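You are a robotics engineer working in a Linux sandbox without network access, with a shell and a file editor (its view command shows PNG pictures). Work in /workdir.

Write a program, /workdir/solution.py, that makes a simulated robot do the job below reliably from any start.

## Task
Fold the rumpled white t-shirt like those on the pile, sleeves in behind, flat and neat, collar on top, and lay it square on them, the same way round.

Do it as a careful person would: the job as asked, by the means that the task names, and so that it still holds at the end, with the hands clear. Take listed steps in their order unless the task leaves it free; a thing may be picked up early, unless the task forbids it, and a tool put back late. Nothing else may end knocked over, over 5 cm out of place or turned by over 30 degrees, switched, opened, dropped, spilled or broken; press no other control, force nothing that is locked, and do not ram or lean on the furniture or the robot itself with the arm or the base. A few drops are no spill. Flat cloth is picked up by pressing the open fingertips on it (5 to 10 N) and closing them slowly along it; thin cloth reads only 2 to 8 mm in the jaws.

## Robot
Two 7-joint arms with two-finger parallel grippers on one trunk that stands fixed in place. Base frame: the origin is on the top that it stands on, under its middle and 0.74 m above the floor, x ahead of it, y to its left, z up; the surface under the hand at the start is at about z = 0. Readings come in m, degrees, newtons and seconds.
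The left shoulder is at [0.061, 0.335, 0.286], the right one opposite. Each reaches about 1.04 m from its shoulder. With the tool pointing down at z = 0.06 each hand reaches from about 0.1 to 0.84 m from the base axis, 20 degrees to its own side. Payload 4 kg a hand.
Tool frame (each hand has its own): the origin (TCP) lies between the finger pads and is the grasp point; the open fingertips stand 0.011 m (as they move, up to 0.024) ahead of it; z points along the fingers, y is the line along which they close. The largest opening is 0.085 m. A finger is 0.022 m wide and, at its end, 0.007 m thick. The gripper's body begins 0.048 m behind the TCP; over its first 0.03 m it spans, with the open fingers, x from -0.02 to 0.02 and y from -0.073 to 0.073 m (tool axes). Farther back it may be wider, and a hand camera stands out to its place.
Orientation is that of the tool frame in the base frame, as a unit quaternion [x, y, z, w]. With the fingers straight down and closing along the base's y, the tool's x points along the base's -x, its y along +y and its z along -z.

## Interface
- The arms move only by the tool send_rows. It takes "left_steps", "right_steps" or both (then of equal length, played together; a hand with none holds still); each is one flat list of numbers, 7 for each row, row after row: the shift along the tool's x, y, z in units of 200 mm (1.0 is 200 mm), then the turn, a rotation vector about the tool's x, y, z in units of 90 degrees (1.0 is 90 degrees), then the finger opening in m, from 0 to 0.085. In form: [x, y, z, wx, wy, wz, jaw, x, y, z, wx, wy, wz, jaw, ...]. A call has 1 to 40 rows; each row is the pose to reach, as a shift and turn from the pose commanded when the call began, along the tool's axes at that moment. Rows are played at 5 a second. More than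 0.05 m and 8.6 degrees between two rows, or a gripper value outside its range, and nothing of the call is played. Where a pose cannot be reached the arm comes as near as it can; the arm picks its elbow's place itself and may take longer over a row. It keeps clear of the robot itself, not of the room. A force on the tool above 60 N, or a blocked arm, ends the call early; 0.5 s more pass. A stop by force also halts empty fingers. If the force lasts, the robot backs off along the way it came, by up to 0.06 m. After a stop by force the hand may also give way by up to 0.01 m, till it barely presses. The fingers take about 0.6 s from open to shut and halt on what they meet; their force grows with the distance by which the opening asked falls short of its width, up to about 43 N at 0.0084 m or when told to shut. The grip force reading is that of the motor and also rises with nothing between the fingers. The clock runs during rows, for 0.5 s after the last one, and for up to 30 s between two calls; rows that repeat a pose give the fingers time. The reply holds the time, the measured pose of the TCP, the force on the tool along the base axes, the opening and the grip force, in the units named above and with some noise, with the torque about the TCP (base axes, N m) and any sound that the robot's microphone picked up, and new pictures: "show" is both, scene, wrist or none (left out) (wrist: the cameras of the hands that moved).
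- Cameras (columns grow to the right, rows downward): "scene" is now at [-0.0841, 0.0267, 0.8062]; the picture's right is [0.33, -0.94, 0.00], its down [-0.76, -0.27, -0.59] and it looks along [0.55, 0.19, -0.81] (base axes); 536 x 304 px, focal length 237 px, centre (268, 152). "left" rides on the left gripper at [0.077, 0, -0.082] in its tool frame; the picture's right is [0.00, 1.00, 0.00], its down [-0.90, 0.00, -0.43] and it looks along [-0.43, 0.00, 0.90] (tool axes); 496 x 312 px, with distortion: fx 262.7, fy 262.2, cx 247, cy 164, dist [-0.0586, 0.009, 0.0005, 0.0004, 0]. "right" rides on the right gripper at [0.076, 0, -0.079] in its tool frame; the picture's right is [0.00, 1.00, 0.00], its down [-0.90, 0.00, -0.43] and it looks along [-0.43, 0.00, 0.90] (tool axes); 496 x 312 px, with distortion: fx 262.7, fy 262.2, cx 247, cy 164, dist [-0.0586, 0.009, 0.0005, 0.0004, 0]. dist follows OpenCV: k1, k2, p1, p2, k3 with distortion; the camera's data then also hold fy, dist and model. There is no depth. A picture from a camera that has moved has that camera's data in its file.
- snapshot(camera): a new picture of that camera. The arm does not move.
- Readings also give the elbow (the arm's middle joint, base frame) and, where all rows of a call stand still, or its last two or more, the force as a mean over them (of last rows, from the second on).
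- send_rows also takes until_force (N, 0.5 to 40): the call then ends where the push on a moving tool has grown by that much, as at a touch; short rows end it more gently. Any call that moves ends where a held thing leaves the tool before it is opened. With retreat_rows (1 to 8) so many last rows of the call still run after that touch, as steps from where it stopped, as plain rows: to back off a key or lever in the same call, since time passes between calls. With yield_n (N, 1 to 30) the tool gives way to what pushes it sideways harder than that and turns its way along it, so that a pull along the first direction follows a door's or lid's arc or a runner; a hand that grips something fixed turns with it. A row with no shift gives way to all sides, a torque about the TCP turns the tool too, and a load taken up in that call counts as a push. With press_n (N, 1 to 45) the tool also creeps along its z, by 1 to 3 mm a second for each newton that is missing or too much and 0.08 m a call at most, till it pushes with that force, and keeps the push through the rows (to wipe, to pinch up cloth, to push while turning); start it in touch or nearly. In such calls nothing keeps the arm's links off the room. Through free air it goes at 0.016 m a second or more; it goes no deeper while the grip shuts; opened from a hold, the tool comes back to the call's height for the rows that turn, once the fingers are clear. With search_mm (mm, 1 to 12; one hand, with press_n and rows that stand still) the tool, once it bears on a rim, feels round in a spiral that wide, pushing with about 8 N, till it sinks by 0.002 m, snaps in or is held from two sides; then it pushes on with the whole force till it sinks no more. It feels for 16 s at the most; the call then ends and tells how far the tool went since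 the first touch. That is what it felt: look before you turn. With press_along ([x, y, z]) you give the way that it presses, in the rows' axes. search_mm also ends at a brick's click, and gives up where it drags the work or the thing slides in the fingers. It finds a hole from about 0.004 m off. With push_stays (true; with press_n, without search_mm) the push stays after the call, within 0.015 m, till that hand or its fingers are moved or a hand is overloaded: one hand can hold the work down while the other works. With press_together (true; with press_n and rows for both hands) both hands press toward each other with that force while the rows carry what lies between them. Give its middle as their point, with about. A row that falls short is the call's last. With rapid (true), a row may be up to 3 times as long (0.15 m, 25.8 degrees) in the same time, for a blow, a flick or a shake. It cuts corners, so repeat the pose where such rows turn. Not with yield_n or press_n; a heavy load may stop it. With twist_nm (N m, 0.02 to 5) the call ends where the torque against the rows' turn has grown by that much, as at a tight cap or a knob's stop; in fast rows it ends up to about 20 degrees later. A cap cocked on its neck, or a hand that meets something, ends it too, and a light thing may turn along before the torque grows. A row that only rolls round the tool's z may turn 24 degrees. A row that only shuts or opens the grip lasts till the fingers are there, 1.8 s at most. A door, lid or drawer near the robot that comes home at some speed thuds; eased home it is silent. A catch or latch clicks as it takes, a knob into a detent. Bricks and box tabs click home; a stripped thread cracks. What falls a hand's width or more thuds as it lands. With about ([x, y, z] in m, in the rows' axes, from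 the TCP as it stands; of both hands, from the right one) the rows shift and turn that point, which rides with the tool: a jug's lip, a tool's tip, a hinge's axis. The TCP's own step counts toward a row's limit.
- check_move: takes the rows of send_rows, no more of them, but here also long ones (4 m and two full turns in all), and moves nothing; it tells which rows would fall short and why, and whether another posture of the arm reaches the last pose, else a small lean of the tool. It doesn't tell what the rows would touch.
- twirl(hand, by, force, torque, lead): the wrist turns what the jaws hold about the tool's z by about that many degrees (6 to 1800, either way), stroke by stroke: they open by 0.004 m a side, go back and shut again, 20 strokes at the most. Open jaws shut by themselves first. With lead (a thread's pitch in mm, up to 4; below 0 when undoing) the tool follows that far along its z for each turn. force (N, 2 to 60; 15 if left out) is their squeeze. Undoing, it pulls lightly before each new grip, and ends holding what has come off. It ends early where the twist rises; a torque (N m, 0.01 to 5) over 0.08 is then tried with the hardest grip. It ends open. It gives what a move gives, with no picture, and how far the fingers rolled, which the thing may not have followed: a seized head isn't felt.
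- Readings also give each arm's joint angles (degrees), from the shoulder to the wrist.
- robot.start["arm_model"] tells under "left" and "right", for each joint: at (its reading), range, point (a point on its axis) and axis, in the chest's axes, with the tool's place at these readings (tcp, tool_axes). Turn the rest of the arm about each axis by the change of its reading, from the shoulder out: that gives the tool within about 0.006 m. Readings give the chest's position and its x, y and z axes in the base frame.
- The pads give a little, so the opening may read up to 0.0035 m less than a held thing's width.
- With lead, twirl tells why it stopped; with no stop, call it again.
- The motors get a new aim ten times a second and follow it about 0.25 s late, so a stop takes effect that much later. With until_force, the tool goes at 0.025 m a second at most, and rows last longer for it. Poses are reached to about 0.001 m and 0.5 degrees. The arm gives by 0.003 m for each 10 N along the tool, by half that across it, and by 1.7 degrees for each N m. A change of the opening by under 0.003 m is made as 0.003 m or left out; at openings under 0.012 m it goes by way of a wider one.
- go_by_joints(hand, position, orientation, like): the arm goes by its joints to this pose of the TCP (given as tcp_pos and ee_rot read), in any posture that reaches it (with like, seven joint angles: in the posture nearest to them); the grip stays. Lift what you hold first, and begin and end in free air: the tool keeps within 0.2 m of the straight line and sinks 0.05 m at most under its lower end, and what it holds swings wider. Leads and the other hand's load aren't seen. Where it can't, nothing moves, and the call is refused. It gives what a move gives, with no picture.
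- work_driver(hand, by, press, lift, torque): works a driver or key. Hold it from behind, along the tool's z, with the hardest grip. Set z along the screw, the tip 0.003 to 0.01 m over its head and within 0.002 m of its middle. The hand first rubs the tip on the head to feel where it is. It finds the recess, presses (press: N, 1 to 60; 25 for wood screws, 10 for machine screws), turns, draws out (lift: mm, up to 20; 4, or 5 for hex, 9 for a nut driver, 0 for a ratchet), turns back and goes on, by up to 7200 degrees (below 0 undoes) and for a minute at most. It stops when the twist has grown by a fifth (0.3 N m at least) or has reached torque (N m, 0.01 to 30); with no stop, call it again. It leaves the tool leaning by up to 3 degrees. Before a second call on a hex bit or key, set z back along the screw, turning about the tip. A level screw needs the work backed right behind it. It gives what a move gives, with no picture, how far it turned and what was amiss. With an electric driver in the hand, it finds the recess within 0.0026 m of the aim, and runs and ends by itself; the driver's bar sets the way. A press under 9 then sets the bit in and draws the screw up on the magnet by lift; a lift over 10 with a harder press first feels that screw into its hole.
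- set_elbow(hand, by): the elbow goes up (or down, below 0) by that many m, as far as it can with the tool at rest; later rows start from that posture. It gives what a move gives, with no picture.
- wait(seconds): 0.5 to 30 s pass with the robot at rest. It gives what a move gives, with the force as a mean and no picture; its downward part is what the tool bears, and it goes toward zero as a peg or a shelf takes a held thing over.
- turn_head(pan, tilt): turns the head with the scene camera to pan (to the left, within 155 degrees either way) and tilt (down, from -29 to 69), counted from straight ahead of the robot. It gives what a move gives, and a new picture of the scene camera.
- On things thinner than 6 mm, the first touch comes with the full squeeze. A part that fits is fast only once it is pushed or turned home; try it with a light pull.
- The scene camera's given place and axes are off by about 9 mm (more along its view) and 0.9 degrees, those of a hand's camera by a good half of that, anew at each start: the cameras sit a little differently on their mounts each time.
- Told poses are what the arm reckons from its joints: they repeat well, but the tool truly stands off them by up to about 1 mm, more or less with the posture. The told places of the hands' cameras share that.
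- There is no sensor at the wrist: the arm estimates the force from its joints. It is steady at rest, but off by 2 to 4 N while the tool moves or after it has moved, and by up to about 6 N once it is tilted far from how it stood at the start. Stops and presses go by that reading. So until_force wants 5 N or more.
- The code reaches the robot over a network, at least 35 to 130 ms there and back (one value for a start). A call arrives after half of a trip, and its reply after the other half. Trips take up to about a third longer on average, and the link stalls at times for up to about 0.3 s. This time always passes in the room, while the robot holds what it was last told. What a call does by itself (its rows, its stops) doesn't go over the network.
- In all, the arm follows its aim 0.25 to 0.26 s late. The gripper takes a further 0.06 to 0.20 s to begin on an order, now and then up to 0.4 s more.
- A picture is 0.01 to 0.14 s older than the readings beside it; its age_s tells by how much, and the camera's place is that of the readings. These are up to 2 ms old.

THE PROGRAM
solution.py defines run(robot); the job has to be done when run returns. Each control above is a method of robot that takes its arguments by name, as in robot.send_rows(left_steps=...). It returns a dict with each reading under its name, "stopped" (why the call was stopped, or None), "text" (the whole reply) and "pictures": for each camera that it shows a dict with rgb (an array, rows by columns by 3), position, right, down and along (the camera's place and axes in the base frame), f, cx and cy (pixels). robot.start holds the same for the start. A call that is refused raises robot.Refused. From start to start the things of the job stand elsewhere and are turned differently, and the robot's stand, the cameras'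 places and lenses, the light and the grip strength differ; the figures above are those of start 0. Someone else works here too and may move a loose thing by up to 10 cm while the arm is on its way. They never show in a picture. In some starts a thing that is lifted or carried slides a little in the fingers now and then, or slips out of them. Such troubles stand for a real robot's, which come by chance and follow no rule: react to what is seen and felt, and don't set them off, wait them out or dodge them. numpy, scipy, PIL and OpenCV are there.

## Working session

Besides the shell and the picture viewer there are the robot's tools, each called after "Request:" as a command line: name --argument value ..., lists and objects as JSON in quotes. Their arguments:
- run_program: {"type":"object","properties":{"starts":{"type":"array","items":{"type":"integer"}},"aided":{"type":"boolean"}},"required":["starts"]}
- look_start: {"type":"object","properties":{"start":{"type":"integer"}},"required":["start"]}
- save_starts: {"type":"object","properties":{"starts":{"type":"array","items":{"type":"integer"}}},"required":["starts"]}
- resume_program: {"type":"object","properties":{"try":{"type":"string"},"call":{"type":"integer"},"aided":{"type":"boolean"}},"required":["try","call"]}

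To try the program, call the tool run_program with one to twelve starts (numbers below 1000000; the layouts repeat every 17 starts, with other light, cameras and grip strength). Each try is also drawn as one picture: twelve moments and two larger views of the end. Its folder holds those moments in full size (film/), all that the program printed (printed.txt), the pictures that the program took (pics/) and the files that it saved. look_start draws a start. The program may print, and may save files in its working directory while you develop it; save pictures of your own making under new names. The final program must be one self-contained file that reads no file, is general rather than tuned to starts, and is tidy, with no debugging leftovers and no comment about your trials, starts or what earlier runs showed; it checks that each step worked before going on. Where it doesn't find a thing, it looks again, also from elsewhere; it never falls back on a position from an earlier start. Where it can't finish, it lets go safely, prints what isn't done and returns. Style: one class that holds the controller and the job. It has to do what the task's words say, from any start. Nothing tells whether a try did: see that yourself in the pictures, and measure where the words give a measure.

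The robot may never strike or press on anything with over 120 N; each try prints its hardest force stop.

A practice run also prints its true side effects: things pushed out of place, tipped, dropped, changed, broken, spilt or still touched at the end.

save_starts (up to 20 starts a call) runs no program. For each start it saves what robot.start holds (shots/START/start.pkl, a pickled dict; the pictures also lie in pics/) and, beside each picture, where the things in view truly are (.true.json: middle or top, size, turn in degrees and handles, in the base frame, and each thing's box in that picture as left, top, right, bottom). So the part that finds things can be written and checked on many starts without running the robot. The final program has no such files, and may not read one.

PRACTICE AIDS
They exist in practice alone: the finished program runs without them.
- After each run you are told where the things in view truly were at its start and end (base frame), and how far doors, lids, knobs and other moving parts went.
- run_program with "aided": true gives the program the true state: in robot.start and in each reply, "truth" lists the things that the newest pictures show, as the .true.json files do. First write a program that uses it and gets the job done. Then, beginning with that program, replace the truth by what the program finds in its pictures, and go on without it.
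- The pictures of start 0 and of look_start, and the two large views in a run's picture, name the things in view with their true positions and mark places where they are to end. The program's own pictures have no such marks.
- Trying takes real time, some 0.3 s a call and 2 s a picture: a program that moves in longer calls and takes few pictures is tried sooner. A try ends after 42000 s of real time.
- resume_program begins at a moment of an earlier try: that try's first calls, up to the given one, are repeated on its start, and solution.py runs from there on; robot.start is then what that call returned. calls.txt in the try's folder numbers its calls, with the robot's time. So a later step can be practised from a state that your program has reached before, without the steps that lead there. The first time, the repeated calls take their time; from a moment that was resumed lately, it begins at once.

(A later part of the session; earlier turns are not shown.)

```bash
cd /workdir && sed -n 1420,1700p job.py
```

```text
                self.last_seen = shirt.origin + shirt.way * LENGTH / 4
                return -shirt.way
        raise Misshapen("the shirt could not be folded in half")

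    # ---------------------------------------------------------------- stacking

    def map_pushes(self):
        """Places for the pile, its own first, with the costs of laying the shirt on it there and of pushes between them."""
        if self.pushes is None:
            pile = self.home or self.pile
            spots = np.array(sorted(pile.centre + pile.way * grid(0, 0.52, 0.04).ravel(), key=lambda s: abs(s - pile.centre)))
            room = self.room(spots[:, None] + pile.way * rim_of(pile), False).min(1)
            spots = spots[(room >= min(room[0], 0.035)) & (spots.real >= min(spots[0].real, 0.2))]
            shifts, graphs = spots - spots[:, None], np.full((2, len(spots), len(spots)), np.inf)
            halfway = np.array([np.abs((spot + spots)[:, None] / 2 - spots).argmin(1) for spot in spots])
            for loaded, quarter, hand in product((0, 1), range(4), HANDS):
                inward = pile.way * 1j ** quarter
                behind = spots - inward * ((pile.width if quarter % 2 else pile.length) / 2 + 0.03)
                ways = np.broadcast_arrays(behind[:, None, None], [0.17, 0.019], -1j * inward)
                cost = self.rehearse(self.easiest_poses(*ways, (hand,), PUSH_LEANS[loaded])[1], (hand,), 2)[0]
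                cost = np.maximum(np.maximum(cost, cost[:, None]), cost[halfway])
                graphs[loaded] = np.minimum(graphs[loaded], self.push_cost(shifts / inward, cost))
            grips, inward, _, _, leans = self.packet_grips(pile)
            at = spots[:, None, None] + pile.way * (grips[:, None] + [-0.21, 0])
            laying = self.plan(at, pile.top + np.array([0.25, 0.04]), pile.way * inward[:, None], 0.012, leans, 0.18).cost
            self.pushes = spots, laying, graphs
        return self.pushes

    @staticmethod
    def push_cost(shift, strain):
        """The cost of a push by so much along and across the normal of the pushed side."""
        slant = np.abs(np.angle(shift))
        return (2 + 5 * np.abs(shift) + 6 * slant ** 2 + over(slant, 0.47, 0.06) + over(np.abs(shift), PUSH, 0.005)
                + strain + over(strain, 0.7 * FEASIBLE, 1))

    def blocking(self, cloth, spots):
        """The cost of cloth with these points being in the pile's way, for each of the pile's places."""
        gaps = box_distance(cloth[..., None] - (spots - self.pile.centre), self.pile).min(-2, initial=1)
        return over(0.045, gaps, 0.006) * (np.abs(spots - self.pile.centre) > 0.03)

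    def places_for_pile(self, cloth=NOTHING):
        """Where to have the pile when the shirt is laid on it, with the cost of that and of sliding it there and home."""
        spots, laying, (bare, loaded) = self.map_pushes()
        there = dijkstra(bare + self.blocking(cloth, spots), indices=np.abs(spots - self.pile.centre).argmin())
        cost = laying + 0.25 * (there + dijkstra(loaded.T, indices=0))
        return spots[cost.argsort()], np.sort(cost)

    def plan_pushes(self, goals, way, cloth):
        """Plans to push the pile toward each goal with the sides of the open fingers, turning it toward a way."""
        pile = self.pile
        shifts = goals - pile.centre
        quarter = np.round(np.angle(shifts / pile.way) / (np.pi / 2))
        inward, depth = pile.way * 1j ** quarter, np.where(quarter % 2, pile.width, pile.length) / 2
        turn = np.clip(np.angle(way / pile.way), -0.08 - 1.5 * np.abs(shifts), 0.08 + 1.5 * np.abs(shifts))
        slant = np.clip(np.angle(shifts / inward) - turn / 2, -0.5, 0.5)
        ahead, aside = inward * np.exp(1j * (slant + turn / 2)), np.clip(-depth * np.tan(slant), -0.028, 0.028)
        touch = inward * (1j * aside - depth - 0.013)
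        at = pile.centre + np.c_[touch - 0.028 * inward, touch, touch * np.exp(1j * turn) + ahead * dot(shifts, ahead)]
        bulge = -2.6 * aside        # the pile's sides are rounded, so off their middle they slant
        across = -1j * inward[:, None] * np.exp(1j * np.c_[bulge, bulge, bulge + turn])
        plan = self.plan(at[:, None], 0.019, across[:, None], -0.02, PUSH_LEANS[int(self.loaded)], 0.17, 0.0)
        return plan, self.push_cost(shifts / inward, plan.cost) + over(0.06, np.abs(at[:, :1] - cloth).min(1, initial=1), 0.005)

    def push_pile(self, choice):
        pile = self.pile
        self.approach(choice, 0.085)
        hand, (_, behind, touch, end, back, lifted) = choice.hands[0], (changed(p, jaw=0.085) for p in choice.poses[0])
        self.move({hand: [behind]})
        self.home = self.home or SimpleNamespace(**vars(pile))
        try:
            self.move({hand: [touch, end, end]}, step=0.02)
        finally:
            pile.centre += place(self.pose_of(hand) - touch)
            self.folding_places = None
        self.move({hand: [back, lifted]})
        self.doubt = 0.0

    def slide_pile(self, goal, way, cloth):
        """Slides the pile round the cloth as near to a place as it can be pushed, looking at it after each push."""
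        for tries in range(14):
            with self.recovering():
                self.pile_has_moved()
                pile, (spots, _, graphs) = self.pile, self.map_pushes()
                if max(abs(goal - pile.centre), 0.07 * abs(np.angle(pile.way / way))) < min(0.022 + 0.002 * tries, 0.034):
                    return
                graph, blocked, off = graphs[int(self.loaded)], self.blocking(cloth, spots), np.abs(spots - pile.centre)
                near = (off > 0.018) & (off < PUSH + 0.03)
                plan, graph[off.argmin(), near] = self.plan_pushes(spots[near], way, cloth)
                onward = blocked + dijkstra((graph + blocked).T, indices=np.abs(spots - goal).argmin())
                choice = self.choose(plan, (graph[off.argmin()] + onward)[near] - plan.cost)
                if choice.total > 150:
                    return
                self.push_pile(choice)

    def pile_astray(self):
        """How far the pile is from where it stood before it was first pushed; its turn counts too."""
        home = self.home or self.pile
        return max(abs(self.pile.centre - home.centre), 0.09 * abs(np.angle(self.pile.way / home.way)))

    def return_pile(self, cloth=NOTHING):
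        if self.pile_astray() > 0.025:
            self.slide_pile(self.home.centre, self.home.way, cloth)

    def packet(self, way):
        """Looks at the folded shirt; its way points to its open end, where the collar is."""
        view = self.look(0.42, 0.018)
        box = self.box_round(view, view.mask, way)
        self.insist_on(self.faults(box), 0.3)
        return box

    def faults(self, box):
        """How far the folded shirt in the newest view is from being neat: 1 is just good, infinite will not do."""
        view, pile = self.view, self.pile
        local, ink = (view.cells - box.centre) / box.way, view.ink & grown(view.mask, -2)
        if ink.sum() * CELL ** 2 < 0.002:
            return {"front": np.inf}
        plain, shade = grown(view.mask, -3) & ~grown(ink, 2), np.log(view.rgb.max(-1) + 4)
        fine, coarse = (cv2.GaussianBlur(shade * plain, (0, 0), blur) / (cv2.GaussianBlur(plain.astype("f4"), (0, 0), blur) + 1e-4)
                        for blur in (1.3, 4))
        grooves = (groove_depth(np.where(plain, fine, coarse)) > 0.1) & plain & grown(view.mask, -5)
        off_collar = np.hypot((local.real - box.length / 2) / 0.085, local.imag / 0.08) > 1
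        ring, bulges = (view.ring - box.centre) / box.way, []
        for outward, half in ((1j, box.length / 2), (-1j, box.length / 2), (-1, box.width / 2)):
            side = ring / outward
            side = side.real[(side.real > 0) & (np.abs(side.imag) < half - 0.035)]
            bulges.append(np.ptp(np.percentile(side, [40, 98])) if len(side) else 1)
        return {"pleats": (grooves & off_collar).sum() * CELL ** 2 / 0.0002, "bulges": max(bulges) / 0.014,
                "middle": abs(np.percentile(local.imag[ink], [1, 99]).mean()) / 0.02, "corners": (1 - box.fill) / 0.14,
                "size": max(abs(box.length - pile.length - 0.002), abs(box.width - pile.width - 0.002)) / 0.022}

    def insist_on(self, faults, leniency):
        """Rejects the folded shirt for its worst fault, less readily with each round."""
        worst = max(faults, key=faults.get)
        if faults[worst] > 1 + leniency * self.round / (ROUNDS - self.round):
            raise Misshapen(f"the folded shirt is not neat ({worst})")

    MODE = "sides"

    def packet_grips(self, packet):
        """Where to pinch the open end of the folded shirt, the ways into it there, the opening and the leans."""
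        back, aside, slant, opening = {"end": (0.055, 0.068, 0, 0.054), "sides": (0.052, 0.055, 90, 0.05)}[self.MODE]
        sides, slant = np.array([1, -1]), np.radians(slant)
        first, last = LOW_LEANS - 0.19j, WIDE_LEANS + 0j
        if slant:
            first = LOW_LEANS - 0.26j
            last = np.pi / 180 * np.array([-15j, -29j, -43j, 20 - 20j, -20 - 20j, 22 - 36j, -22 - 36j])
        return packet.length / 2 - back + 1j * sides * aside, -np.exp(1j * sides * slant), opening, first, last

    def plan_carrying(self, packet, centre, way, level):
        """Plans to lift the folded shirt by its open end and draw it down on a level at each place."""
        middle, lying, centre, way = np.broadcast_arrays(packet.centre, packet.way, centre, way)
        grips, inward, _, first, last = self.packet_grips(packet)
        held, drop = middle[:, None] + lying[:, None] * grips, packet.length / 2 + grips[0].real
        at, z, across = self.laying(held, lying[:, None] * inward, held.mean(1) - 0.7 * drop * lying,
                                    centre + way * (grips[0].real + (0.01 if self.MODE == "end" else 0.004)), way, way / lying, drop, 0.035, 0.004)
        z = z + [0, self.pile.top - 0.015, self.pile.top - 0.015, level + 0.005, level + 0.015, level + 0.012]
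        return self.plan(at, z, across, -0.018 * inward, np.array([first] * 2 + [last] * 7)[:, None], 0.18)

    def stacking_cost(self, centre, way):
        """How hard it is to get folded shirts at these places onto the pile."""
        goals, costs = (part[:60] for part in self.places_for_pile())
        costs = costs + self.blocking(centre[:, None] + way[:, None] * rim_of(self.pile), goals)
        best = np.c_[costs.argmin(1), (costs + 12 * np.abs(goals - centre[:, None])).argmin(1)]
        packets = SimpleNamespace(centre=centre.repeat(2), way=way.repeat(2), length=self.pile.length)
        carrying = self.plan_carrying(packets, goals[best.ravel()], self.pile.way, self.pile.top).cost
        return (np.take_along_axis(costs, best, 1) + carrying.reshape(-1, 2)).min(1)

    def carry(self, packet, choice):
        self.handle(choice, 0.0003, self.packet_grips(packet)[2], gently=True)

    def put_aside(self, packet):
        """Lays the folded shirt where it is easier to take to the pile from; returns the way to its open end."""
        centre, way, cost = self.placements(rim_of(packet), np.array([0.13, -0.1]), 12, 0.03)
        cost += np.minimum(self.stacking_cost(centre, way), 3 * FEASIBLE) + 2 * np.abs(np.angle(way / self.pile.way))
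        choice = self.choose(self.plan_carrying(packet, centre, way, 0.0), cost + 2 * np.abs(centre - packet.centre))
        self.carry(packet, choice)
        self.last_seen = centre[choice.index]
        return way[choice.index]

    def stack(self, way):
        """Takes the folded shirt to the pile, which is first slid within reach of both hands if need be."""
        self.pile_has_moved()
        slides = asides = 0
        for _ in range(9):
            with self.recovering():
                packet = self.packet(way)
                cloth = self.view.cells[self.view.mask][::20]
                centres, costs = self.places_for_pile(cloth)
                stays = np.abs(centres - self.pile.centre) == np.abs(centres - self.pile.centre).min()
                best = np.argsort(costs - 1e3 * stays)[:40]
                centres, costs = np.where(stays, self.pile.centre, centres)[best], (costs + 3 * slides * ~stays)[best]
                choice = self.choose(self.plan_carrying(packet, centres, self.pile.way, self.pile.top), 0.7 * costs)
                if choice.total > (1.5 + asides) * FEASIBLE or choice.cost > FEASIBLE:
                    if asides == 3:
                        break
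                    way, asides = self.put_aside(packet), asides + 1
                elif choice.index:
                    self.slide_pile(centres[choice.index], self.pile.way, cloth)
                    slides += 1
                else:
                    self.carry(packet, choice)
                    self.loaded = True
                    return
        raise Misshapen("the folded shirt could not be taken to the pile")

    def check_stack(self):
        """Makes sure that the shirt lies neatly on the pile and sticks out nowhere."""
        pile = self.pile
        for _ in range(4):
            with self.recovering():
                box = self.box_in_view(self.watch(pile.centre, 0.42), pile.centre, pile.top + 0.012, pile.way)
                if not box:
                    continue
                self.load_shift, self.load_turn = (box.centre - pile.centre) / pile.way, box.way / pile.way
                local = (self.view.cells[self.view.mask] - pile.centre) / pile.way
                ends = np.array([np.percentile(part, [0.3, 99.7]) for part in (local.real, local.imag)])
                beyond = ends * [-1, 1] + CELL - np.array([[pile.length], [pile.width]]) / 2
                return self.insist_on({**self.faults(box), "overhang": beyond.max() / 0.014}, 0.2)
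        raise Misshapen("the shirt is not seen on the pile")

    def take_off(self):
        """Draws the shirt off the pile and onto the table."""
        for tries in range(6):
            with self.recovering():
                if tries == 3:
                    self.return_pile()
                self.pile_has_moved()
                beside = self.view.mask & (box_distance(self.view.cells, self.pile) > 0.04)
                if beside.sum() * CELL ** 2 < 0.015:
                    inward = self.pile.way * np.array([1, 1j, -1, -1j])
                    self.draw_out(self.view, (self.pile.centre - 0.08 * inward, inward, np.zeros(4)),
                                  self.pile.top + 0.014 - 0.002 * tries)
                self.loaded, self.load_shift, self.load_turn = False, 0, 1
                return
        raise Stuck("the shirt lies on the pile, but not neatly")

    def survey(self):
        """Finds the table, the pile and the shirt, and makes sure of the cameras."""
        self.find_table()
        with self.recovering():
            self.check_walls()
        self.find_pile()
        for _ in range(3):
            with self.recovering():
                self.look()
                self.calibrate_cameras()
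                self.pile_has_moved()
                self.feel_pile()
                self.pile = self.pile_in_view(self.watch(self.pile.centre, 0.42), self.pile.centre, self.pile.top) or self.pile
                return

    def fold_and_stack(self):
        """Does the job, and does it anew from the spreading on whenever the shirt turns out untidy."""
        for self.round in range(ROUNDS):
            try:
                if self.loaded:
                    self.take_off()
                self.stack(self.fold_in_half(self.fold_sides(self.spread_out())))
                self.check_stack()
                if self.pile_astray() > 0.025:
                    self.return_pile()
                    self.check_stack()
                return
            except Misshapen as fault:
                print("not good enough:", fault)
        self.return_pile(NOTHING if self.loaded else self.look().outline)
        raise Stuck("the shirt could not be folded neatly")

    def run(self):
        try:
            self.survey()
            self.fold_and_stack()
            if self.pile_astray() > 0.045:
                raise Stuck("the pile could not be put back in its place")
        except (Stuck, Mishap) as problem:
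            self.let_go()
            print("not done:", problem)


def run(robot):
    ShirtFolder(robot).run()
```

```bash
cd /workdir && sed -n 620,1130p job.py | head -c 29000
```

```text
        logs = np.log(cv2.GaussianBlur(rgb, (0, 0), 0.7) + 4)
        tint = logs[..., 0] - logs[..., 2] + 1.5j * (logs[..., 1] - (logs[..., 0] + logs[..., 2]) / 2)
        table = seen & free & bare if (seen & free & bare).any() else np.ones_like(seen)
        table = table & (np.abs(tint.real - np.percentile(tint.real[table], 80)) < 0.1)
        tint = tint - np.median(tint.real[table]) - 1j * np.median(tint.imag[table])
        tint[(rgb[..., 0] > 250) & (rgb[..., 2] < 242) & (np.abs(tint.real + 0.175) < 0.175) & (tint.imag > -0.05)] = 0
        tint[rgb.min(-1) > 245] = WHITE
        seen &= (logs.max(-1) > np.median(logs.max(-1)[table]) - 1.3) | ~free
        off_line = np.abs(tint - np.clip(tint.real / WHITE.real, -0.2, 1.25) * WHITE)
        return SimpleNamespace(cells=cells, rgb=rgb, tint=tint, free=free, visible=seen, seen=seen & free,
                               cloth=np.abs(tint) > 0.21, ink=off_line > 0.17, vacated=on_pile & (np.abs(tint) < 0.12),
                               slant=np.where(seen, np.abs(cells - place(eye)) / eye[2], 9))

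    @staticmethod
    def merged(views):
        """One top view that has each cell from the picture that sees it best."""
        best = np.argmin([view.slant for view in views], axis=0)
        rows, columns = np.indices(best.shape)
        return SimpleNamespace(**{name: np.array([vars(view)[name] for view in views])[best, rows, columns]
                                  for name in vars(views[0])})

    @staticmethod
    def blobs(view, least=0.004):
        """The masks of the pieces of cloth in a top view, largest first."""
        cell = abs(view.cells[1, 0] - view.cells[0, 0])
        mask = grown(grown(grown(view.cloth & view.seen, -1), 3), -2)
        labels, count = ndimage.label(ndimage.binary_fill_holes(mask))
        masks = [labels == i + 1 for i in range(count)]
        masks = [m for m in masks if m.sum() * cell ** 2 > least and grown(m, -round(0.022 / cell)).any()]
        return sorted(masks, key=lambda m: -m.sum())

    def pan_round(self, pans):
        views = []
        for pan in pans:
            self.now = self.robot.turn_head(pan=pan, tilt=58)
            views.append(self.top_view("scene", grid(0.2, 1.15, 0.005), 0.0))
        return views

    @staticmethod
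    def warmth(rgb, bare):
        """About 1 on the table, less on the floor and near 0 on walls and cloth, whatever the light's colour."""
        colours = rgb[bare]
        red, _, blue = np.median(colours[colours[:, 0] >= np.median(colours[:, 0])], axis=0)
        return cv2.GaussianBlur(np.maximum(2.7 * rgb[..., 0] / red - 1.7 * rgb[..., 2] / blue, 0), (0, 0), 1)

    def find_table(self):
        """Finds the four edges of the table, and which of them run along a wall."""
        view = self.merged(self.pan_round((-120, -60, 120, 60, 0)))
        warmth = np.where(grown(view.visible, -2), self.warmth(view.rgb, view.seen & ~view.cloth), np.nan)
        outward, sideways = np.arange(0.03, 1.3, 0.005), np.arange(-1, 1, 0.02)

        def steps(way):
            profile = sample(warmth, view.cells, way * (outward[:, None] + 1j * sideways))
            inner, outer = profile[:-6], profile[6:]
            step = np.clip(np.log((inner + 0.2) / (outer + 0.2)), -0.1, 0.35) - 0.08
            return ndimage.gaussian_filter1d(np.nan_to_num(step * np.clip(4 * inner - 1.8, 0, 1)), 2, axis=0)

        ways = max((np.exp(1j * np.radians(angle + np.arange(0, 360, 90))) for angle in range(90)),
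                   key=lambda four: sum(steps(way).sum(1).max() for way in four))
        maps, distances = [steps(way) for way in ways], np.ones(4)
        for i in np.tile(np.argsort([-one.sum(1).max() for one in maps]), 2):
            score = maps[i][:, (sideways > -distances[i - 1]) & (sideways < distances[(i + 1) % 4])].sum(1)
            distances[i] = outward[3 + np.argmax(score / (1 + outward[3:-3]))] if score.max() > 1.2 else 1.2
        gaps = distances[:, None, None] - dot(view.cells, ways[:, None, None])
        for i in range(4):
            beyond = view.visible & (gaps[i] < -0.02) & (gaps[i] > -0.15) & (np.delete(gaps, i, 0).min(0) > 0)
            self.edges.append((ways[i], distances[i], not beyond.any() or (view.tint.real[beyond] < -0.15).mean() > 0.45))

    def check_walls(self):
        """Looks with a hand camera at the foot of each wall that the arms will work near."""
        for normal, distance, is_wall in list(self.edges):
            spots = normal * (distance - 0.17 + 1j * np.arange(-1, 1, 0.05))
            reach = np.abs(spots[:, None] - list(BASE.values())).min(1)
            spots = spots[(spots.real > 0.25) & (np.abs(reach - 0.52) < 0.1) & (self.room(spots) > 0.1)]
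            if is_wall and len(spots):
                spot = spots[np.abs(spots).argmin()]
                self.top_view(self.watch(spot, 0.5), grid(spot, 0.5))

    def refine_edges(self, picture, cells, seen):
        """Moves the table's edges to where a hand camera, which is the more exact, shows them."""
        rgb, bare = self.flattened(picture, cells, 0.0)[0], seen & (self.room(cells) > 0.03)
        if bare.sum() < 2000:
            return
        tint = rgb[..., 0] / (rgb[..., 2] + 1)
        warmth = self.warmth(rgb, bare & (tint >= np.median(tint[bare])))
        seen = np.pad(seen[1:-1, 1:-1], 1)
        offsets, below = np.arange(-0.05, 0.05, 0.002), place(np.asarray(picture["position"]))
        for i, (normal, distance, is_wall) in enumerate(self.edges):
            lines = normal * (distance + offsets + 1j * (dot(below, 1j * normal) + np.arange(-0.4, 0.4, 0.01))[:, None])
            usable = ((sample(seen, cells, lines, 0) > 0).all(1) & (self.room(lines[:, 0]) > 0.03)
                      & (np.abs(lines[:, 0] - below) < 0.4))
            profile = sample(warmth, cells, lines[usable])
            drop = profile[:, :-6] - profile[:, 6:]
            found = offsets[3 + drop.argmax(1)][drop.max(1) > 0.22 * profile.max(1)]
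            if len(found) >= max(20, usable.sum() / 2) and np.ptp(np.percentile(found, [25, 75])) < 0.01:
                self.edges[i] = normal, distance + np.median(found), is_wall

    def likely_places(self):
        """Where cloth may lie: what the head camera shows, then all over the table."""
        view = self.merged(self.pan_round((-45, 45, 0)))
        yield from (view.cells[mask].mean() for mask in self.blobs(view, 0.006))
        spots = grid(0.25, 0.9, 0.3).ravel()
        yield from (spot for spot in sorted(spots, key=lambda s: abs(s - 0.35))
                    if self.room(spot, False) > 0 and min(abs(spot - base) for base in BASE.values()) < 0.8)

    @staticmethod
    def eye_pose(camera, height, heading, tilt=0.0):
        """The pose that puts a hand's camera over a place, looking down or tilted along the heading."""
        lean = tilt + np.radians(19)
        return pose(camera + heading * (0.082 * np.sin(lean) - 0.077 * np.cos(lean)),
                    height - 0.082 * np.cos(lean) - 0.077 * np.sin(lean), np.angle(heading), heading * lean, 0.085)

    def viewpoint(self, hand, eye, target):
        """The cost of taking a hand to a pose with the other one out of sight, and the postures for it."""
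        q = self.follow(hand, self.posture(hand, eye), np.array([eye, eye]))[-1]
        park, cost = self.parking(OTHER[hand], q[None], target)
        return cost + self.strain(hand, q, eye)[0], {hand: q, OTHER[hand]: park}

    def shoot_from(self, hand, goals):
        self.travel(goals)
        self.move({hand: [changed(self.pose_of(hand), jaw=0.085)]}, "wrist")

    def watch(self, target, height, hands=HANDS):
        """Brings a hand's camera over a place and takes a picture; returns that hand."""
        options = []
        for hand, farther, aside in product(hands, (0, 0.06, 0.12), (0, 0.11j, -0.11j)):
            spot = target + aside * unit(target - BASE[hand])
            out, distance = unit(spot - BASE[hand]), abs(spot - BASE[hand])
            reach = np.clip(distance, 0.39, 0.66) + farther
            eye = self.eye_pose(BASE[hand] + out * reach, height, out, np.arctan2(distance - reach, height))
            cost, goals = self.viewpoint(hand, eye, target)
            cost += 8 * farther + 40 * abs(aside) + over(abs(distance - 0.48), 0.18, 0.1)
            cost += abs(place(eye) - place(self.pose_of(hand)))
            options.append((cost + self.random.normal(0, self.doubt), hand, goals))
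        _, hand, goals = min(options, key=lambda option: option[0])
        self.shoot_from(hand, goals)
        return hand

    def calibrate(self, hand, target):
        """Finds how far a hand's camera is off, from two pictures taken at one spot near a target, half a turn apart."""
        spots = target + grid(0, 0.36, 0.09).ravel()
        out = unit(spots - BASE[hand])
        off = (target - spots) / out
        eyes = self.eye_pose(spots[:, None], 0.46, out[:, None] * np.array([1j, -1j]))
        cost = self.strain(hand, self.posture(hand, eyes), eyes)[0].sum(1) + (off.real / 0.2) ** 2 + (off.imag / 0.1) ** 2
        best = np.argmin(cost + over(0.38, np.abs(spots - BASE[hand]), 0.05))
        cells, details = grid(spots[best], 0.4), []
        for eye in eyes[best]:
            self.shoot_from(hand, self.viewpoint(hand, eye, spots[best])[1])
            view = self.top_view(hand, cells, with_pile=False)
            shade = np.log(view.rgb[..., 2] + 4)
            detail = np.clip(cv2.GaussianBlur(shade, (0, 0), 1) - cv2.GaussianBlur(shade, (0, 0), 4), -0.1, 0.1)
            details.append((detail, grown(view.visible, -8) & (self.room(cells, False) > -0.02)))
        (first, seen), (last, also_seen) = details
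        shared = (grown(seen, -14) & also_seen)[14:-14, 14:-14].astype("f4")
        scores = cv2.matchTemplate(first, last[14:-14, 14:-14], cv2.TM_CCORR_NORMED, mask=shared)
        shift = complex(*np.subtract(np.unravel_index(scores.argmax(), scores.shape), 14)) * CELL / 2
        if scores.max() > 0.5 and abs(shift) < 0.017:
            self.camera_shifts[hand] = [dot(shift, place(np.asarray(self.picture(hand)[axis]))) for axis in ("right", "down")]

    def calibrate_cameras(self):
        for hand in HANDS:
            if hand not in self.camera_shifts:
                with self.recovering():
                    self.calibrate(hand, self.last_seen)

    @staticmethod
    def box_round(view, mask, way=None):
        """The rectangle round a blob; its length runs the nearest to a given way."""
        points = view.cells[border(mask)]
        _, size, angle = cv2.minAreaRect(np.c_[points.real, points.imag].astype("f4"))
        along = np.exp(1j * np.radians(angle + (90 if size[1] > size[0] else 0)))
        along *= 1j ** np.round(np.angle((way or along) / along) / (np.pi / 2))
        slants = np.angle(((np.roll(points, 24) - points) / along) ** 4) / 4
        along *= np.exp(1j * np.append(slants[np.abs(slants) < 0.17], 0).mean())
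        local = view.cells[mask] / along
        ends = [np.percentile(part, [0.5, 99.5]) for part in (local.real, local.imag)]
        length, width = (np.ptp(end) + 2 * CELL for end in ends)
        return SimpleNamespace(centre=along * complex(ends[0].mean(), ends[1].mean()), way=along,
                               length=length, width=width, fill=mask.sum() * CELL ** 2 / (size[0] * size[1]))

    def find_pile(self):
        """Finds the pile's outline, height and collar side; its way points to the collar."""
        for spot in self.likely_places():
            with self.recovering():
                hand = self.watch(spot, 0.5)
                view = self.top_view(hand, grid(spot, 0.5), 0.03)
                boxes = [self.box_round(view, mask) for mask in self.blobs(view, 0.012)]
                for box in sorted(boxes, key=lambda b: -b.fill):
                    if box.fill > 0.8 and self.measure_pile(box.centre):
                        return
        raise Stuck("the pile of folded shirts was not found")

    def measure_pile(self, centre):
        """Measures what may be the pile, from above and from aside; returns whether it is."""
        hand = self.watch(centre, 0.42)
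        box, above = self.pile_in_view(hand, centre, 0.04), self.picture(hand)
        if box:
            aside = centre + 1j * unit(centre - BASE[hand]) * np.array([0.13, -0.13])
            self.watch(aside[np.abs(aside - 0.4).argmin()], 0.42, [hand])
            cells = grid(box.centre, 0.15)
            top = self.height_from(above, self.picture(hand), cells, box_distance(cells, box) < -0.025)
            box = top and self.pile_in_view(self.watch(box.centre, 0.42, [hand]), box.centre, top)
            self.pile = box or self.pile
        return bool(box)

    def feel_pile(self):
        """Touches the top of the pile to make sure of its height."""
        heights = self.pile.top + FINGER + np.array([0.025, -0.025])
        across = np.exp(1j * np.radians([0, 45, 90, 135]))[:, None, None]
        choice = self.choose(self.plan(self.pile.centre, heights, across, 0.0, hover=0.17))
        self.approach(choice, 0.0)
        hand, (hover, above, below) = choice.hands[0], choice.poses[0, :3]
        self.move({hand: [above]})
        self.now = self.robot.send_rows(until_force=6, **self.steps_for(self.rows_through({hand: [below]}, 0.002)))
        touched, felt = self.now["stopped"], self.pose_of(hand)
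        self.move({hand: [above, hover]})
        if touched and felt[2] < above[2] - 0.005:
            self.pile.top = felt[2] - self.pinching(felt, 0, 0, 0)[2]

    def box_in_view(self, hand, centre, z, way=None):
        """The rectangle round the cloth near a place, pile and all; None if there is none."""
        view = self.top_view(hand, grid(centre, 0.35), z, with_pile=False)
        mask = min(self.blobs(view, 0.012), key=lambda m: abs(view.cells[m].mean() - centre), default=None)
        if mask is None or abs(view.cells[mask].mean() - centre) > 0.15:
            return None
        self.view, view.z, view.with_pile = self.outlined(view, mask), z, False
        return self.box_round(view, mask, way)

    def pile_in_view(self, hand, centre, top):
        box = self.box_in_view(hand, centre, top - 0.005)
        if not box or box.fill < 0.88 or not 0.14 < box.width < box.length < 0.35:
            return None
        ink = self.view.ink & grown(self.view.mask, -4)
        if ink.any() and dot(self.view.cells[ink].mean() - box.centre, box.way) > 0:
            box.way = -box.way
        box.top = top
        return box

    def pile_has_moved(self):
        """Measures the pile's place again."""
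        pile = self.pile
        centre, way = pile.centre, pile.way
        for _ in range(2):
            last = pile.centre
            box = self.box_in_view(self.watch(last, 0.42), last, pile.top + (0.01 if self.loaded else -0.005), pile.way)
            if box and max(abs(box.length - pile.length), abs(box.width - pile.width)) < 0.02 + 0.04 * self.loaded:
                pile.way = box.way / self.load_turn
                pile.centre = box.centre - pile.way * self.load_shift
            if abs(pile.centre - last) < 0.03:
                break
        moved = abs(pile.centre - centre) + 0.15 * abs(pile.way - way) > 0.015
        if moved:
            self.folding_places, self.pushes = None, self.pushes if self.home else None
        return moved

    def height_from(self, one, other, cells, mask):
        """The height at which two pictures of a level surface agree best; None if they agree at none."""
        heights, scores = np.arange(0.005, 0.15, 0.002), []
        for z in heights:
            a, b = (self.flattened(picture, cells, z)[0] for picture in (one, other))
            a, b = ((cv2.GaussianBlur(im, (0, 0), 1) / (cv2.GaussianBlur(im, (0, 0), 6) + 1))[mask] for im in (a, b))
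            scores.append(np.corrcoef(a.ravel(), b.ravel())[0, 1])
        return heights[np.argmax(scores)] if max(scores) > max(0.6, np.median(scores) + 0.2) else None

    def outlined(self, view, mask):
        """Adds one blob to a view, with the points of its outline that are plainly seen."""
        ring = border(mask)
        view.mask, view.ring, view.plain = mask, view.cells[ring], grown(view.seen, -3)[ring]
        view.outline, view.centre = view.ring[view.plain], view.cells[mask].mean()
        view.cut = view.ring[grown(view.free & ~view.seen, 3)[ring] & grown(view.free, -8)[ring]]
        return view

    def look(self, height=0.56, z=0.004):
        """A top view of the whole shirt, whose edges are taken to lie at z."""
        for spots in ([] if self.last_seen is None else [self.last_seen], self.likely_places()):
            for spot in spots:
                views, cells, target, view = [], grid(spot, 0.55), spot, None
                while len(views) < 3:
                    views.append(self.top_view(self.watch(target, height), cells, z))
                    if views[-1].vacated.sum() * CELL ** 2 > 0.002 and self.pile_has_moved():
                        raise Mishap("the pile has moved")
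                    whole = self.merged(views)
                    masks = self.blobs(whole, 0.008)
                    if not masks:
                        break
                    view = self.outlined(whole, masks[0])
                    if len(view.cut) < 8 and abs(view.centre - spot) < 0.12 + len(views) - 1:
                        break
                    target = view.centre
                    if len(view.cut) >= 8:
                        target = (view.cut[len(view.cut) // 4] + view.cut.mean()) / 2
                if view and len(view.outline) > 40:
                    self.view, self.last_seen, view.z, view.with_pile = view, view.centre, z, True
                    return view
        raise Stuck("the shirt was not found")

    # ------------------------------------------------------- reading the shirt

    def pattern_distance(self, at):
        return sample(self.pattern_field, self.pattern_cells, at)

    @staticmethod
    def mirrored(at, normal, offset):
        return at - 2 * normal * (dot(at - MIDDLE, normal) - offset)

    def creased_distance(self, at, normal, offset):
        """Signed distance to the outline of a shirt that is folded over along one line."""
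        both = np.minimum(self.pattern_distance(at), self.pattern_distance(self.mirrored(at, normal, offset)))
        return np.maximum(both, dot(at - MIDDLE, normal) - offset)

    def list_creases(self):
        """Lines along which the shirt may lie folded over, with its middle and area then."""
        cells, creases = grid(MIDDLE, 0.36, 0.01).ravel(), []
        lines = [(angle, offset) for angle in np.radians(np.arange(0, 360, 10)) for offset in np.arange(0, 0.22, 0.02)]
        for angle, offset in lines + [(0, 0.5)]:
            inside = self.creased_distance(cells, np.exp(1j * angle), offset) < 0
            creases.append((angle, offset, cells[inside].mean(), inside.sum() * 1e-4))
        return [np.array(column) for column in zip(*creases)]

    @staticmethod
    def fitted(view, distance, guess):
        """Fits origin, turn and further numbers of a shape to the outline in a view."""
        def misses(p, at):
            return distance((at - complex(p[0], p[1])) * np.exp(-1j * p[2]), *p[3:])
        p = optimize.least_squares(misses, guess, args=(view.outline[::3],), loss="cauchy", f_scale=0.005,
                                   diff_step=None, x_scale=0.05, max_nfev=40).x
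        near = view.seen[::2, ::2] & (np.abs(view.cells[::2, ::2] - view.centre) < 0.45)
        model, real = misses(p, view.cells[::2, ::2][near]) < 0, view.mask[::2, ::2][near]
        return SimpleNamespace(origin=complex(p[0], p[1]), way=np.exp(1j * p[2]), rest=p[3:],
                               match=(model & real).sum() / max(1, (model | real).sum()),
                               miss=np.minimum(np.abs(misses(p, view.outline)), 0.02).mean())

    def recognise(self, view):
        """The shirt that explains a view best, flat or folded over along one line."""
        area = view.mask.sum() * CELL ** 2
        angle, offset, middle, size = self.creases
        near = np.argsort(np.abs(np.log(size / area / 1.05)))[:220]
        angle, offset, middle = angle[near], offset[near], middle[near]
        points = view.outline[np.linspace(0, len(view.outline) - 1, 50).astype(int)] - view.centre
        turns = np.radians(np.arange(0, 360, 7.5))
        local = points * np.exp(-1j * turns)[:, None, None] + middle[:, None]
        misses = np.abs(self.creased_distance(local, np.exp(1j * angle)[:, None], offset[:, None])).mean(-1)
        fits = []
        for _ in range(14):
            turn, i = np.unravel_index(misses.argmin(), misses.shape)
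            origin = view.centre - middle[i] * np.exp(1j * turns[turn])
            fits.append(self.fitted(view, lambda at, a, d: self.creased_distance(at, np.exp(1j * a), d),
                                    [origin.real, origin.imag, turns[turn], angle[i], offset[i]]))
            misses[np.ix_(np.cos(turns - turns[turn]) > 0.95,
                          (np.cos(angle - angle[i]) > 0.9) & (np.abs(offset - offset[i]) < 0.05))] = 9
        return min(fits, key=lambda fit: fit.miss - 0.03 * fit.match)

    def flat_fit(self, view):
        """The flat shirt that comes nearest to a view."""
        turns = np.radians(np.arange(0, 360, 7.5))
        local = (view.outline[::6] - view.centre) * np.exp(-1j * turns)[:, None] + MIDDLE
        misses = np.abs(self.pattern_distance(local)).mean(1)
        dips = np.flatnonzero((misses <= np.roll(misses, 1)) & (misses <= np.roll(misses, -1)))
        origins = view.centre - MIDDLE * np.exp(1j * turns)
        return min((self.fitted(view, self.pattern_distance, [origins[i].real, origins[i].imag, turns[i]])
                    for i in dips), key=lambda fit: fit.miss - 0.03 * fit.match)

    @staticmethod
    def edge_near(view, at, inward, limit=0.05):
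        """Where a line toward the cloth meets its edge near a place; None if it does not."""
        line = at + inward * np.arange(-limit, limit + 0.02, 0.001)
        covered = sample(view.mask, view.cells, line[:, None] + inward * 1j * np.array([-0.006, 0, 0.006])).mean(1) > 0.5
        starts = np.flatnonzero(~covered[:-21] & covered[1:-20] & covered[20:-1])
        return line[min(starts, key=lambda i: abs(line[i] - at))] if len(starts) else None

    def pairs_to_hold(self, view, fit):
        """Shoulders or hem corners that lie free, and which way their front will face when lifted."""
        normal, offset = np.exp(1j * fit.rest[0]), fit.rest[1]
        pairs = []
        for name, (spot, sense, _) in HOLDS.items():
            spots = np.array([spot, np.conj(spot)])
            bites = spots + sense * BITE
            beyond, opposite = dot(bites - MIDDLE, normal) - offset, self.mirrored(bites, normal, offset)
            covered = (self.pattern_distance(opposite) < 0) & (np.abs(opposite.imag) < HALF_WIDTH) & (np.abs(beyond) > 0.04)
            if covered.any() or (beyond.min() < -0.015 and beyond.max() > 0.015):
                continue
            lies = (lambda at: self.mirrored(at, normal, offset)) if beyond.sum() > 0 else (lambda at: at)
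            inward = fit.way * unit(lies(bites[0]) - lies(spots[0]))
            edges = [self.edge_near(view, fit.origin + fit.way * lies(s), inward) for s in spots]
            if None in edges:
                continue
            local = lies((view.cells[view.ink & grown(view.mask, -2)] - fit.origin) / fit.way)
            chest = (local.real > 0.17) & (local.real < (0.36 if name == "shoulders" else 0.25))
            face_up = chest.sum() * CELL ** 2 > 1.2e-4
            pairs.append(SimpleNamespace(name=name, held=np.array(edges) + BITE * inward, inward=inward,
                                         front=inward if face_up else -inward))
        return pairs

    def grips_on_outline(self, view):
        """Places on the outline to pinch, their inward directions, and their merit: cuffs are best, then the hem."""
        ring = ndimage.gaussian_filter1d(view.ring.real, 2, mode="wrap") + 1j * ndimage.gaussian_filter1d(
            view.ring.imag, 2, mode="wrap")
        inward = 1j * unit(np.roll(ring, -6) - np.roll(ring, 6))
        if sample(view.mask, view.cells, ring + 0.008 * inward).mean() < 0.5:
            inward = -inward
        patch = ring[:, None, None] + inward[:, None, None] * (
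            np.arange(0.002, 0.026, 0.001)[:, None] + 1j * np.linspace(-0.016, 0.016, 9))
        shade = sample(np.log(view.rgb.max(-1) + 4), view.cells, patch)
        line = np.minimum(shade[:, :-8], shade[:, 8:]) - shade[:, 4:-4]
        stitched = np.clip(np.percentile(line, 30, axis=2).max(1) / 0.08, 0, 1)
        stitched *= sample(view.ink, view.cells, patch).mean((1, 2)) < 0.05
        hem = np.clip(ndimage.uniform_filter1d(stitched, 111, mode="wrap") / 0.2 - 1, 0, 1)
        disc = grid(0, 0.045, 0.006).ravel()
        bulk = sample(view.mask, view.cells, ring[:, None] + disc[np.abs(disc) < 0.045]).mean(1)
        firm = sample(view.mask, view.cells, patch[:, -8:]).mean((1, 2)) > 0.9
        merit = np.where(view.plain & firm, stitched - 0.6 * hem + 2 * (0.5 - bulk), -9)
        peaks = np.flatnonzero(merit == ndimage.maximum_filter1d(merit, 15, mode="wrap"))
        best = peaks[np.argsort(-merit[peaks])[:8]]
        return ring[best], inward[best], merit[best]

    # ---------------------------------------------------------------- handling

    def holds(self, hand):
        return self.jaw[hand] == 0 and self.now[hand + "_grip_width"] > 0.0008

    def still_there(self, hand):
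        """Whether the newest picture of a hand shows the cloth below it where it was seen before."""
        below, eye = place(self.pose_of(hand)), self.picture(hand)["position"]
        cells = grid(below, 0.2)
        sights = cells + (cells - place(eye)) * np.linspace(0, self.view.z, 5)[:, None, None] / (eye[2] - self.view.z)
        cloth, seen = (sample(mask, self.view.cells, sights, 0) > 0 for mask in (self.view.mask, self.view.seen))
        bare, cloth, seen = ~grown(cloth.any(0), 5), cloth[0], seen.all(0)
        view = self.top_view(hand, cells, self.view.z, self.view.with_pile, bare)
        known = view.seen & seen & (np.abs(cells - below) < 0.09)
        wrong = known & np.where(view.cloth, bare, grown(cloth, -5))
        return (view.seen & bare).sum() < 30 or wrong.sum() <= 0.08 * known.sum()

    @staticmethod
    def pinching(p, inward, width, gap):
        """The pose at which the fingertips, that far apart, stand gap over the table with the inner one at p."""
        x, z = tool_axes(p)
        ahead, rise = np.interp(width, [0, 0.03, 0.05], [FINGER, 0.0232, 0.0205]), abs(np.cross(z, x)[2])
        return changed(p, -inward * width / 2, 0.009 * abs(x[2]) + (width / 2 + 0.005) * rise - ahead * z[2] + gap, width)

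    def approach(self, choice, opening):
        """Brings the open fingers over their places, parks an idle arm and makes sure that the work can be done."""
        if choice.cost > FEASIBLE:
            raise Mishap("the arms cannot do that there")
        goals, hovers = {}, {}
        for hand, poses, q in zip(choice.hands, choice.poses, choice.postures):
            goals[hand], hovers[hand] = q, [changed(poses[0], jaw=opening)]
            if len(choice.hands) == 1:
                passed = self.follow(hand, q, between(poses, 5))
                goals[OTHER[hand]] = self.parking(OTHER[hand], passed, place(poses[0]))[0]
        self.travel(goals)
        self.move(hovers, "wrist")
        if not all(self.still_there(hand) for hand in choice.hands):
            raise Mishap("the cloth has moved")
        if not self.in_reach(dict(zip(choice.hands, choice.poses[:, 1:]))):
            raise Mishap("the arms would fall short")

    def pinch(self, choice, gap, opening):
        """Presses the open fingertips on the cloth and closes the outer finger toward the inner one."""
        empty = {hand: (poses[1], inward) for hand, poses, inward in zip(choice.hands, choice.poses, choice.inward)}

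        def go(*stages):
            self.move({hand: [self.pinching(*spot, share * opening, gap + above) for share, above in stages]
                       for hand, spot in empty.items()})

        for _ in range(3):
            go((1, 0.02), (1, 0.005), (1, 0), *[(width / opening, 0) for width in np.arange(opening, 0.014, -0.0078)],
               *[(0, 0)] * 4)
            empty = {hand: (changed(p, 0.005 * inward), inward) for hand, (p, inward) in empty.items()
                     if not self.holds(hand)}
            if not empty:
                return
            go((0, 0.02), (1, 0.02))
            gap -= 0.001
        raise Mishap("the cloth was not caught")

    def handle(self, choice, gap=0.0005, opening=OPENING, gently=False):
        """Pinches the cloth, takes it along the chosen ways and lets it go, brushing over its edge unless gently."""
        self.approach(choice, opening)
        self.pinch(choice,
```

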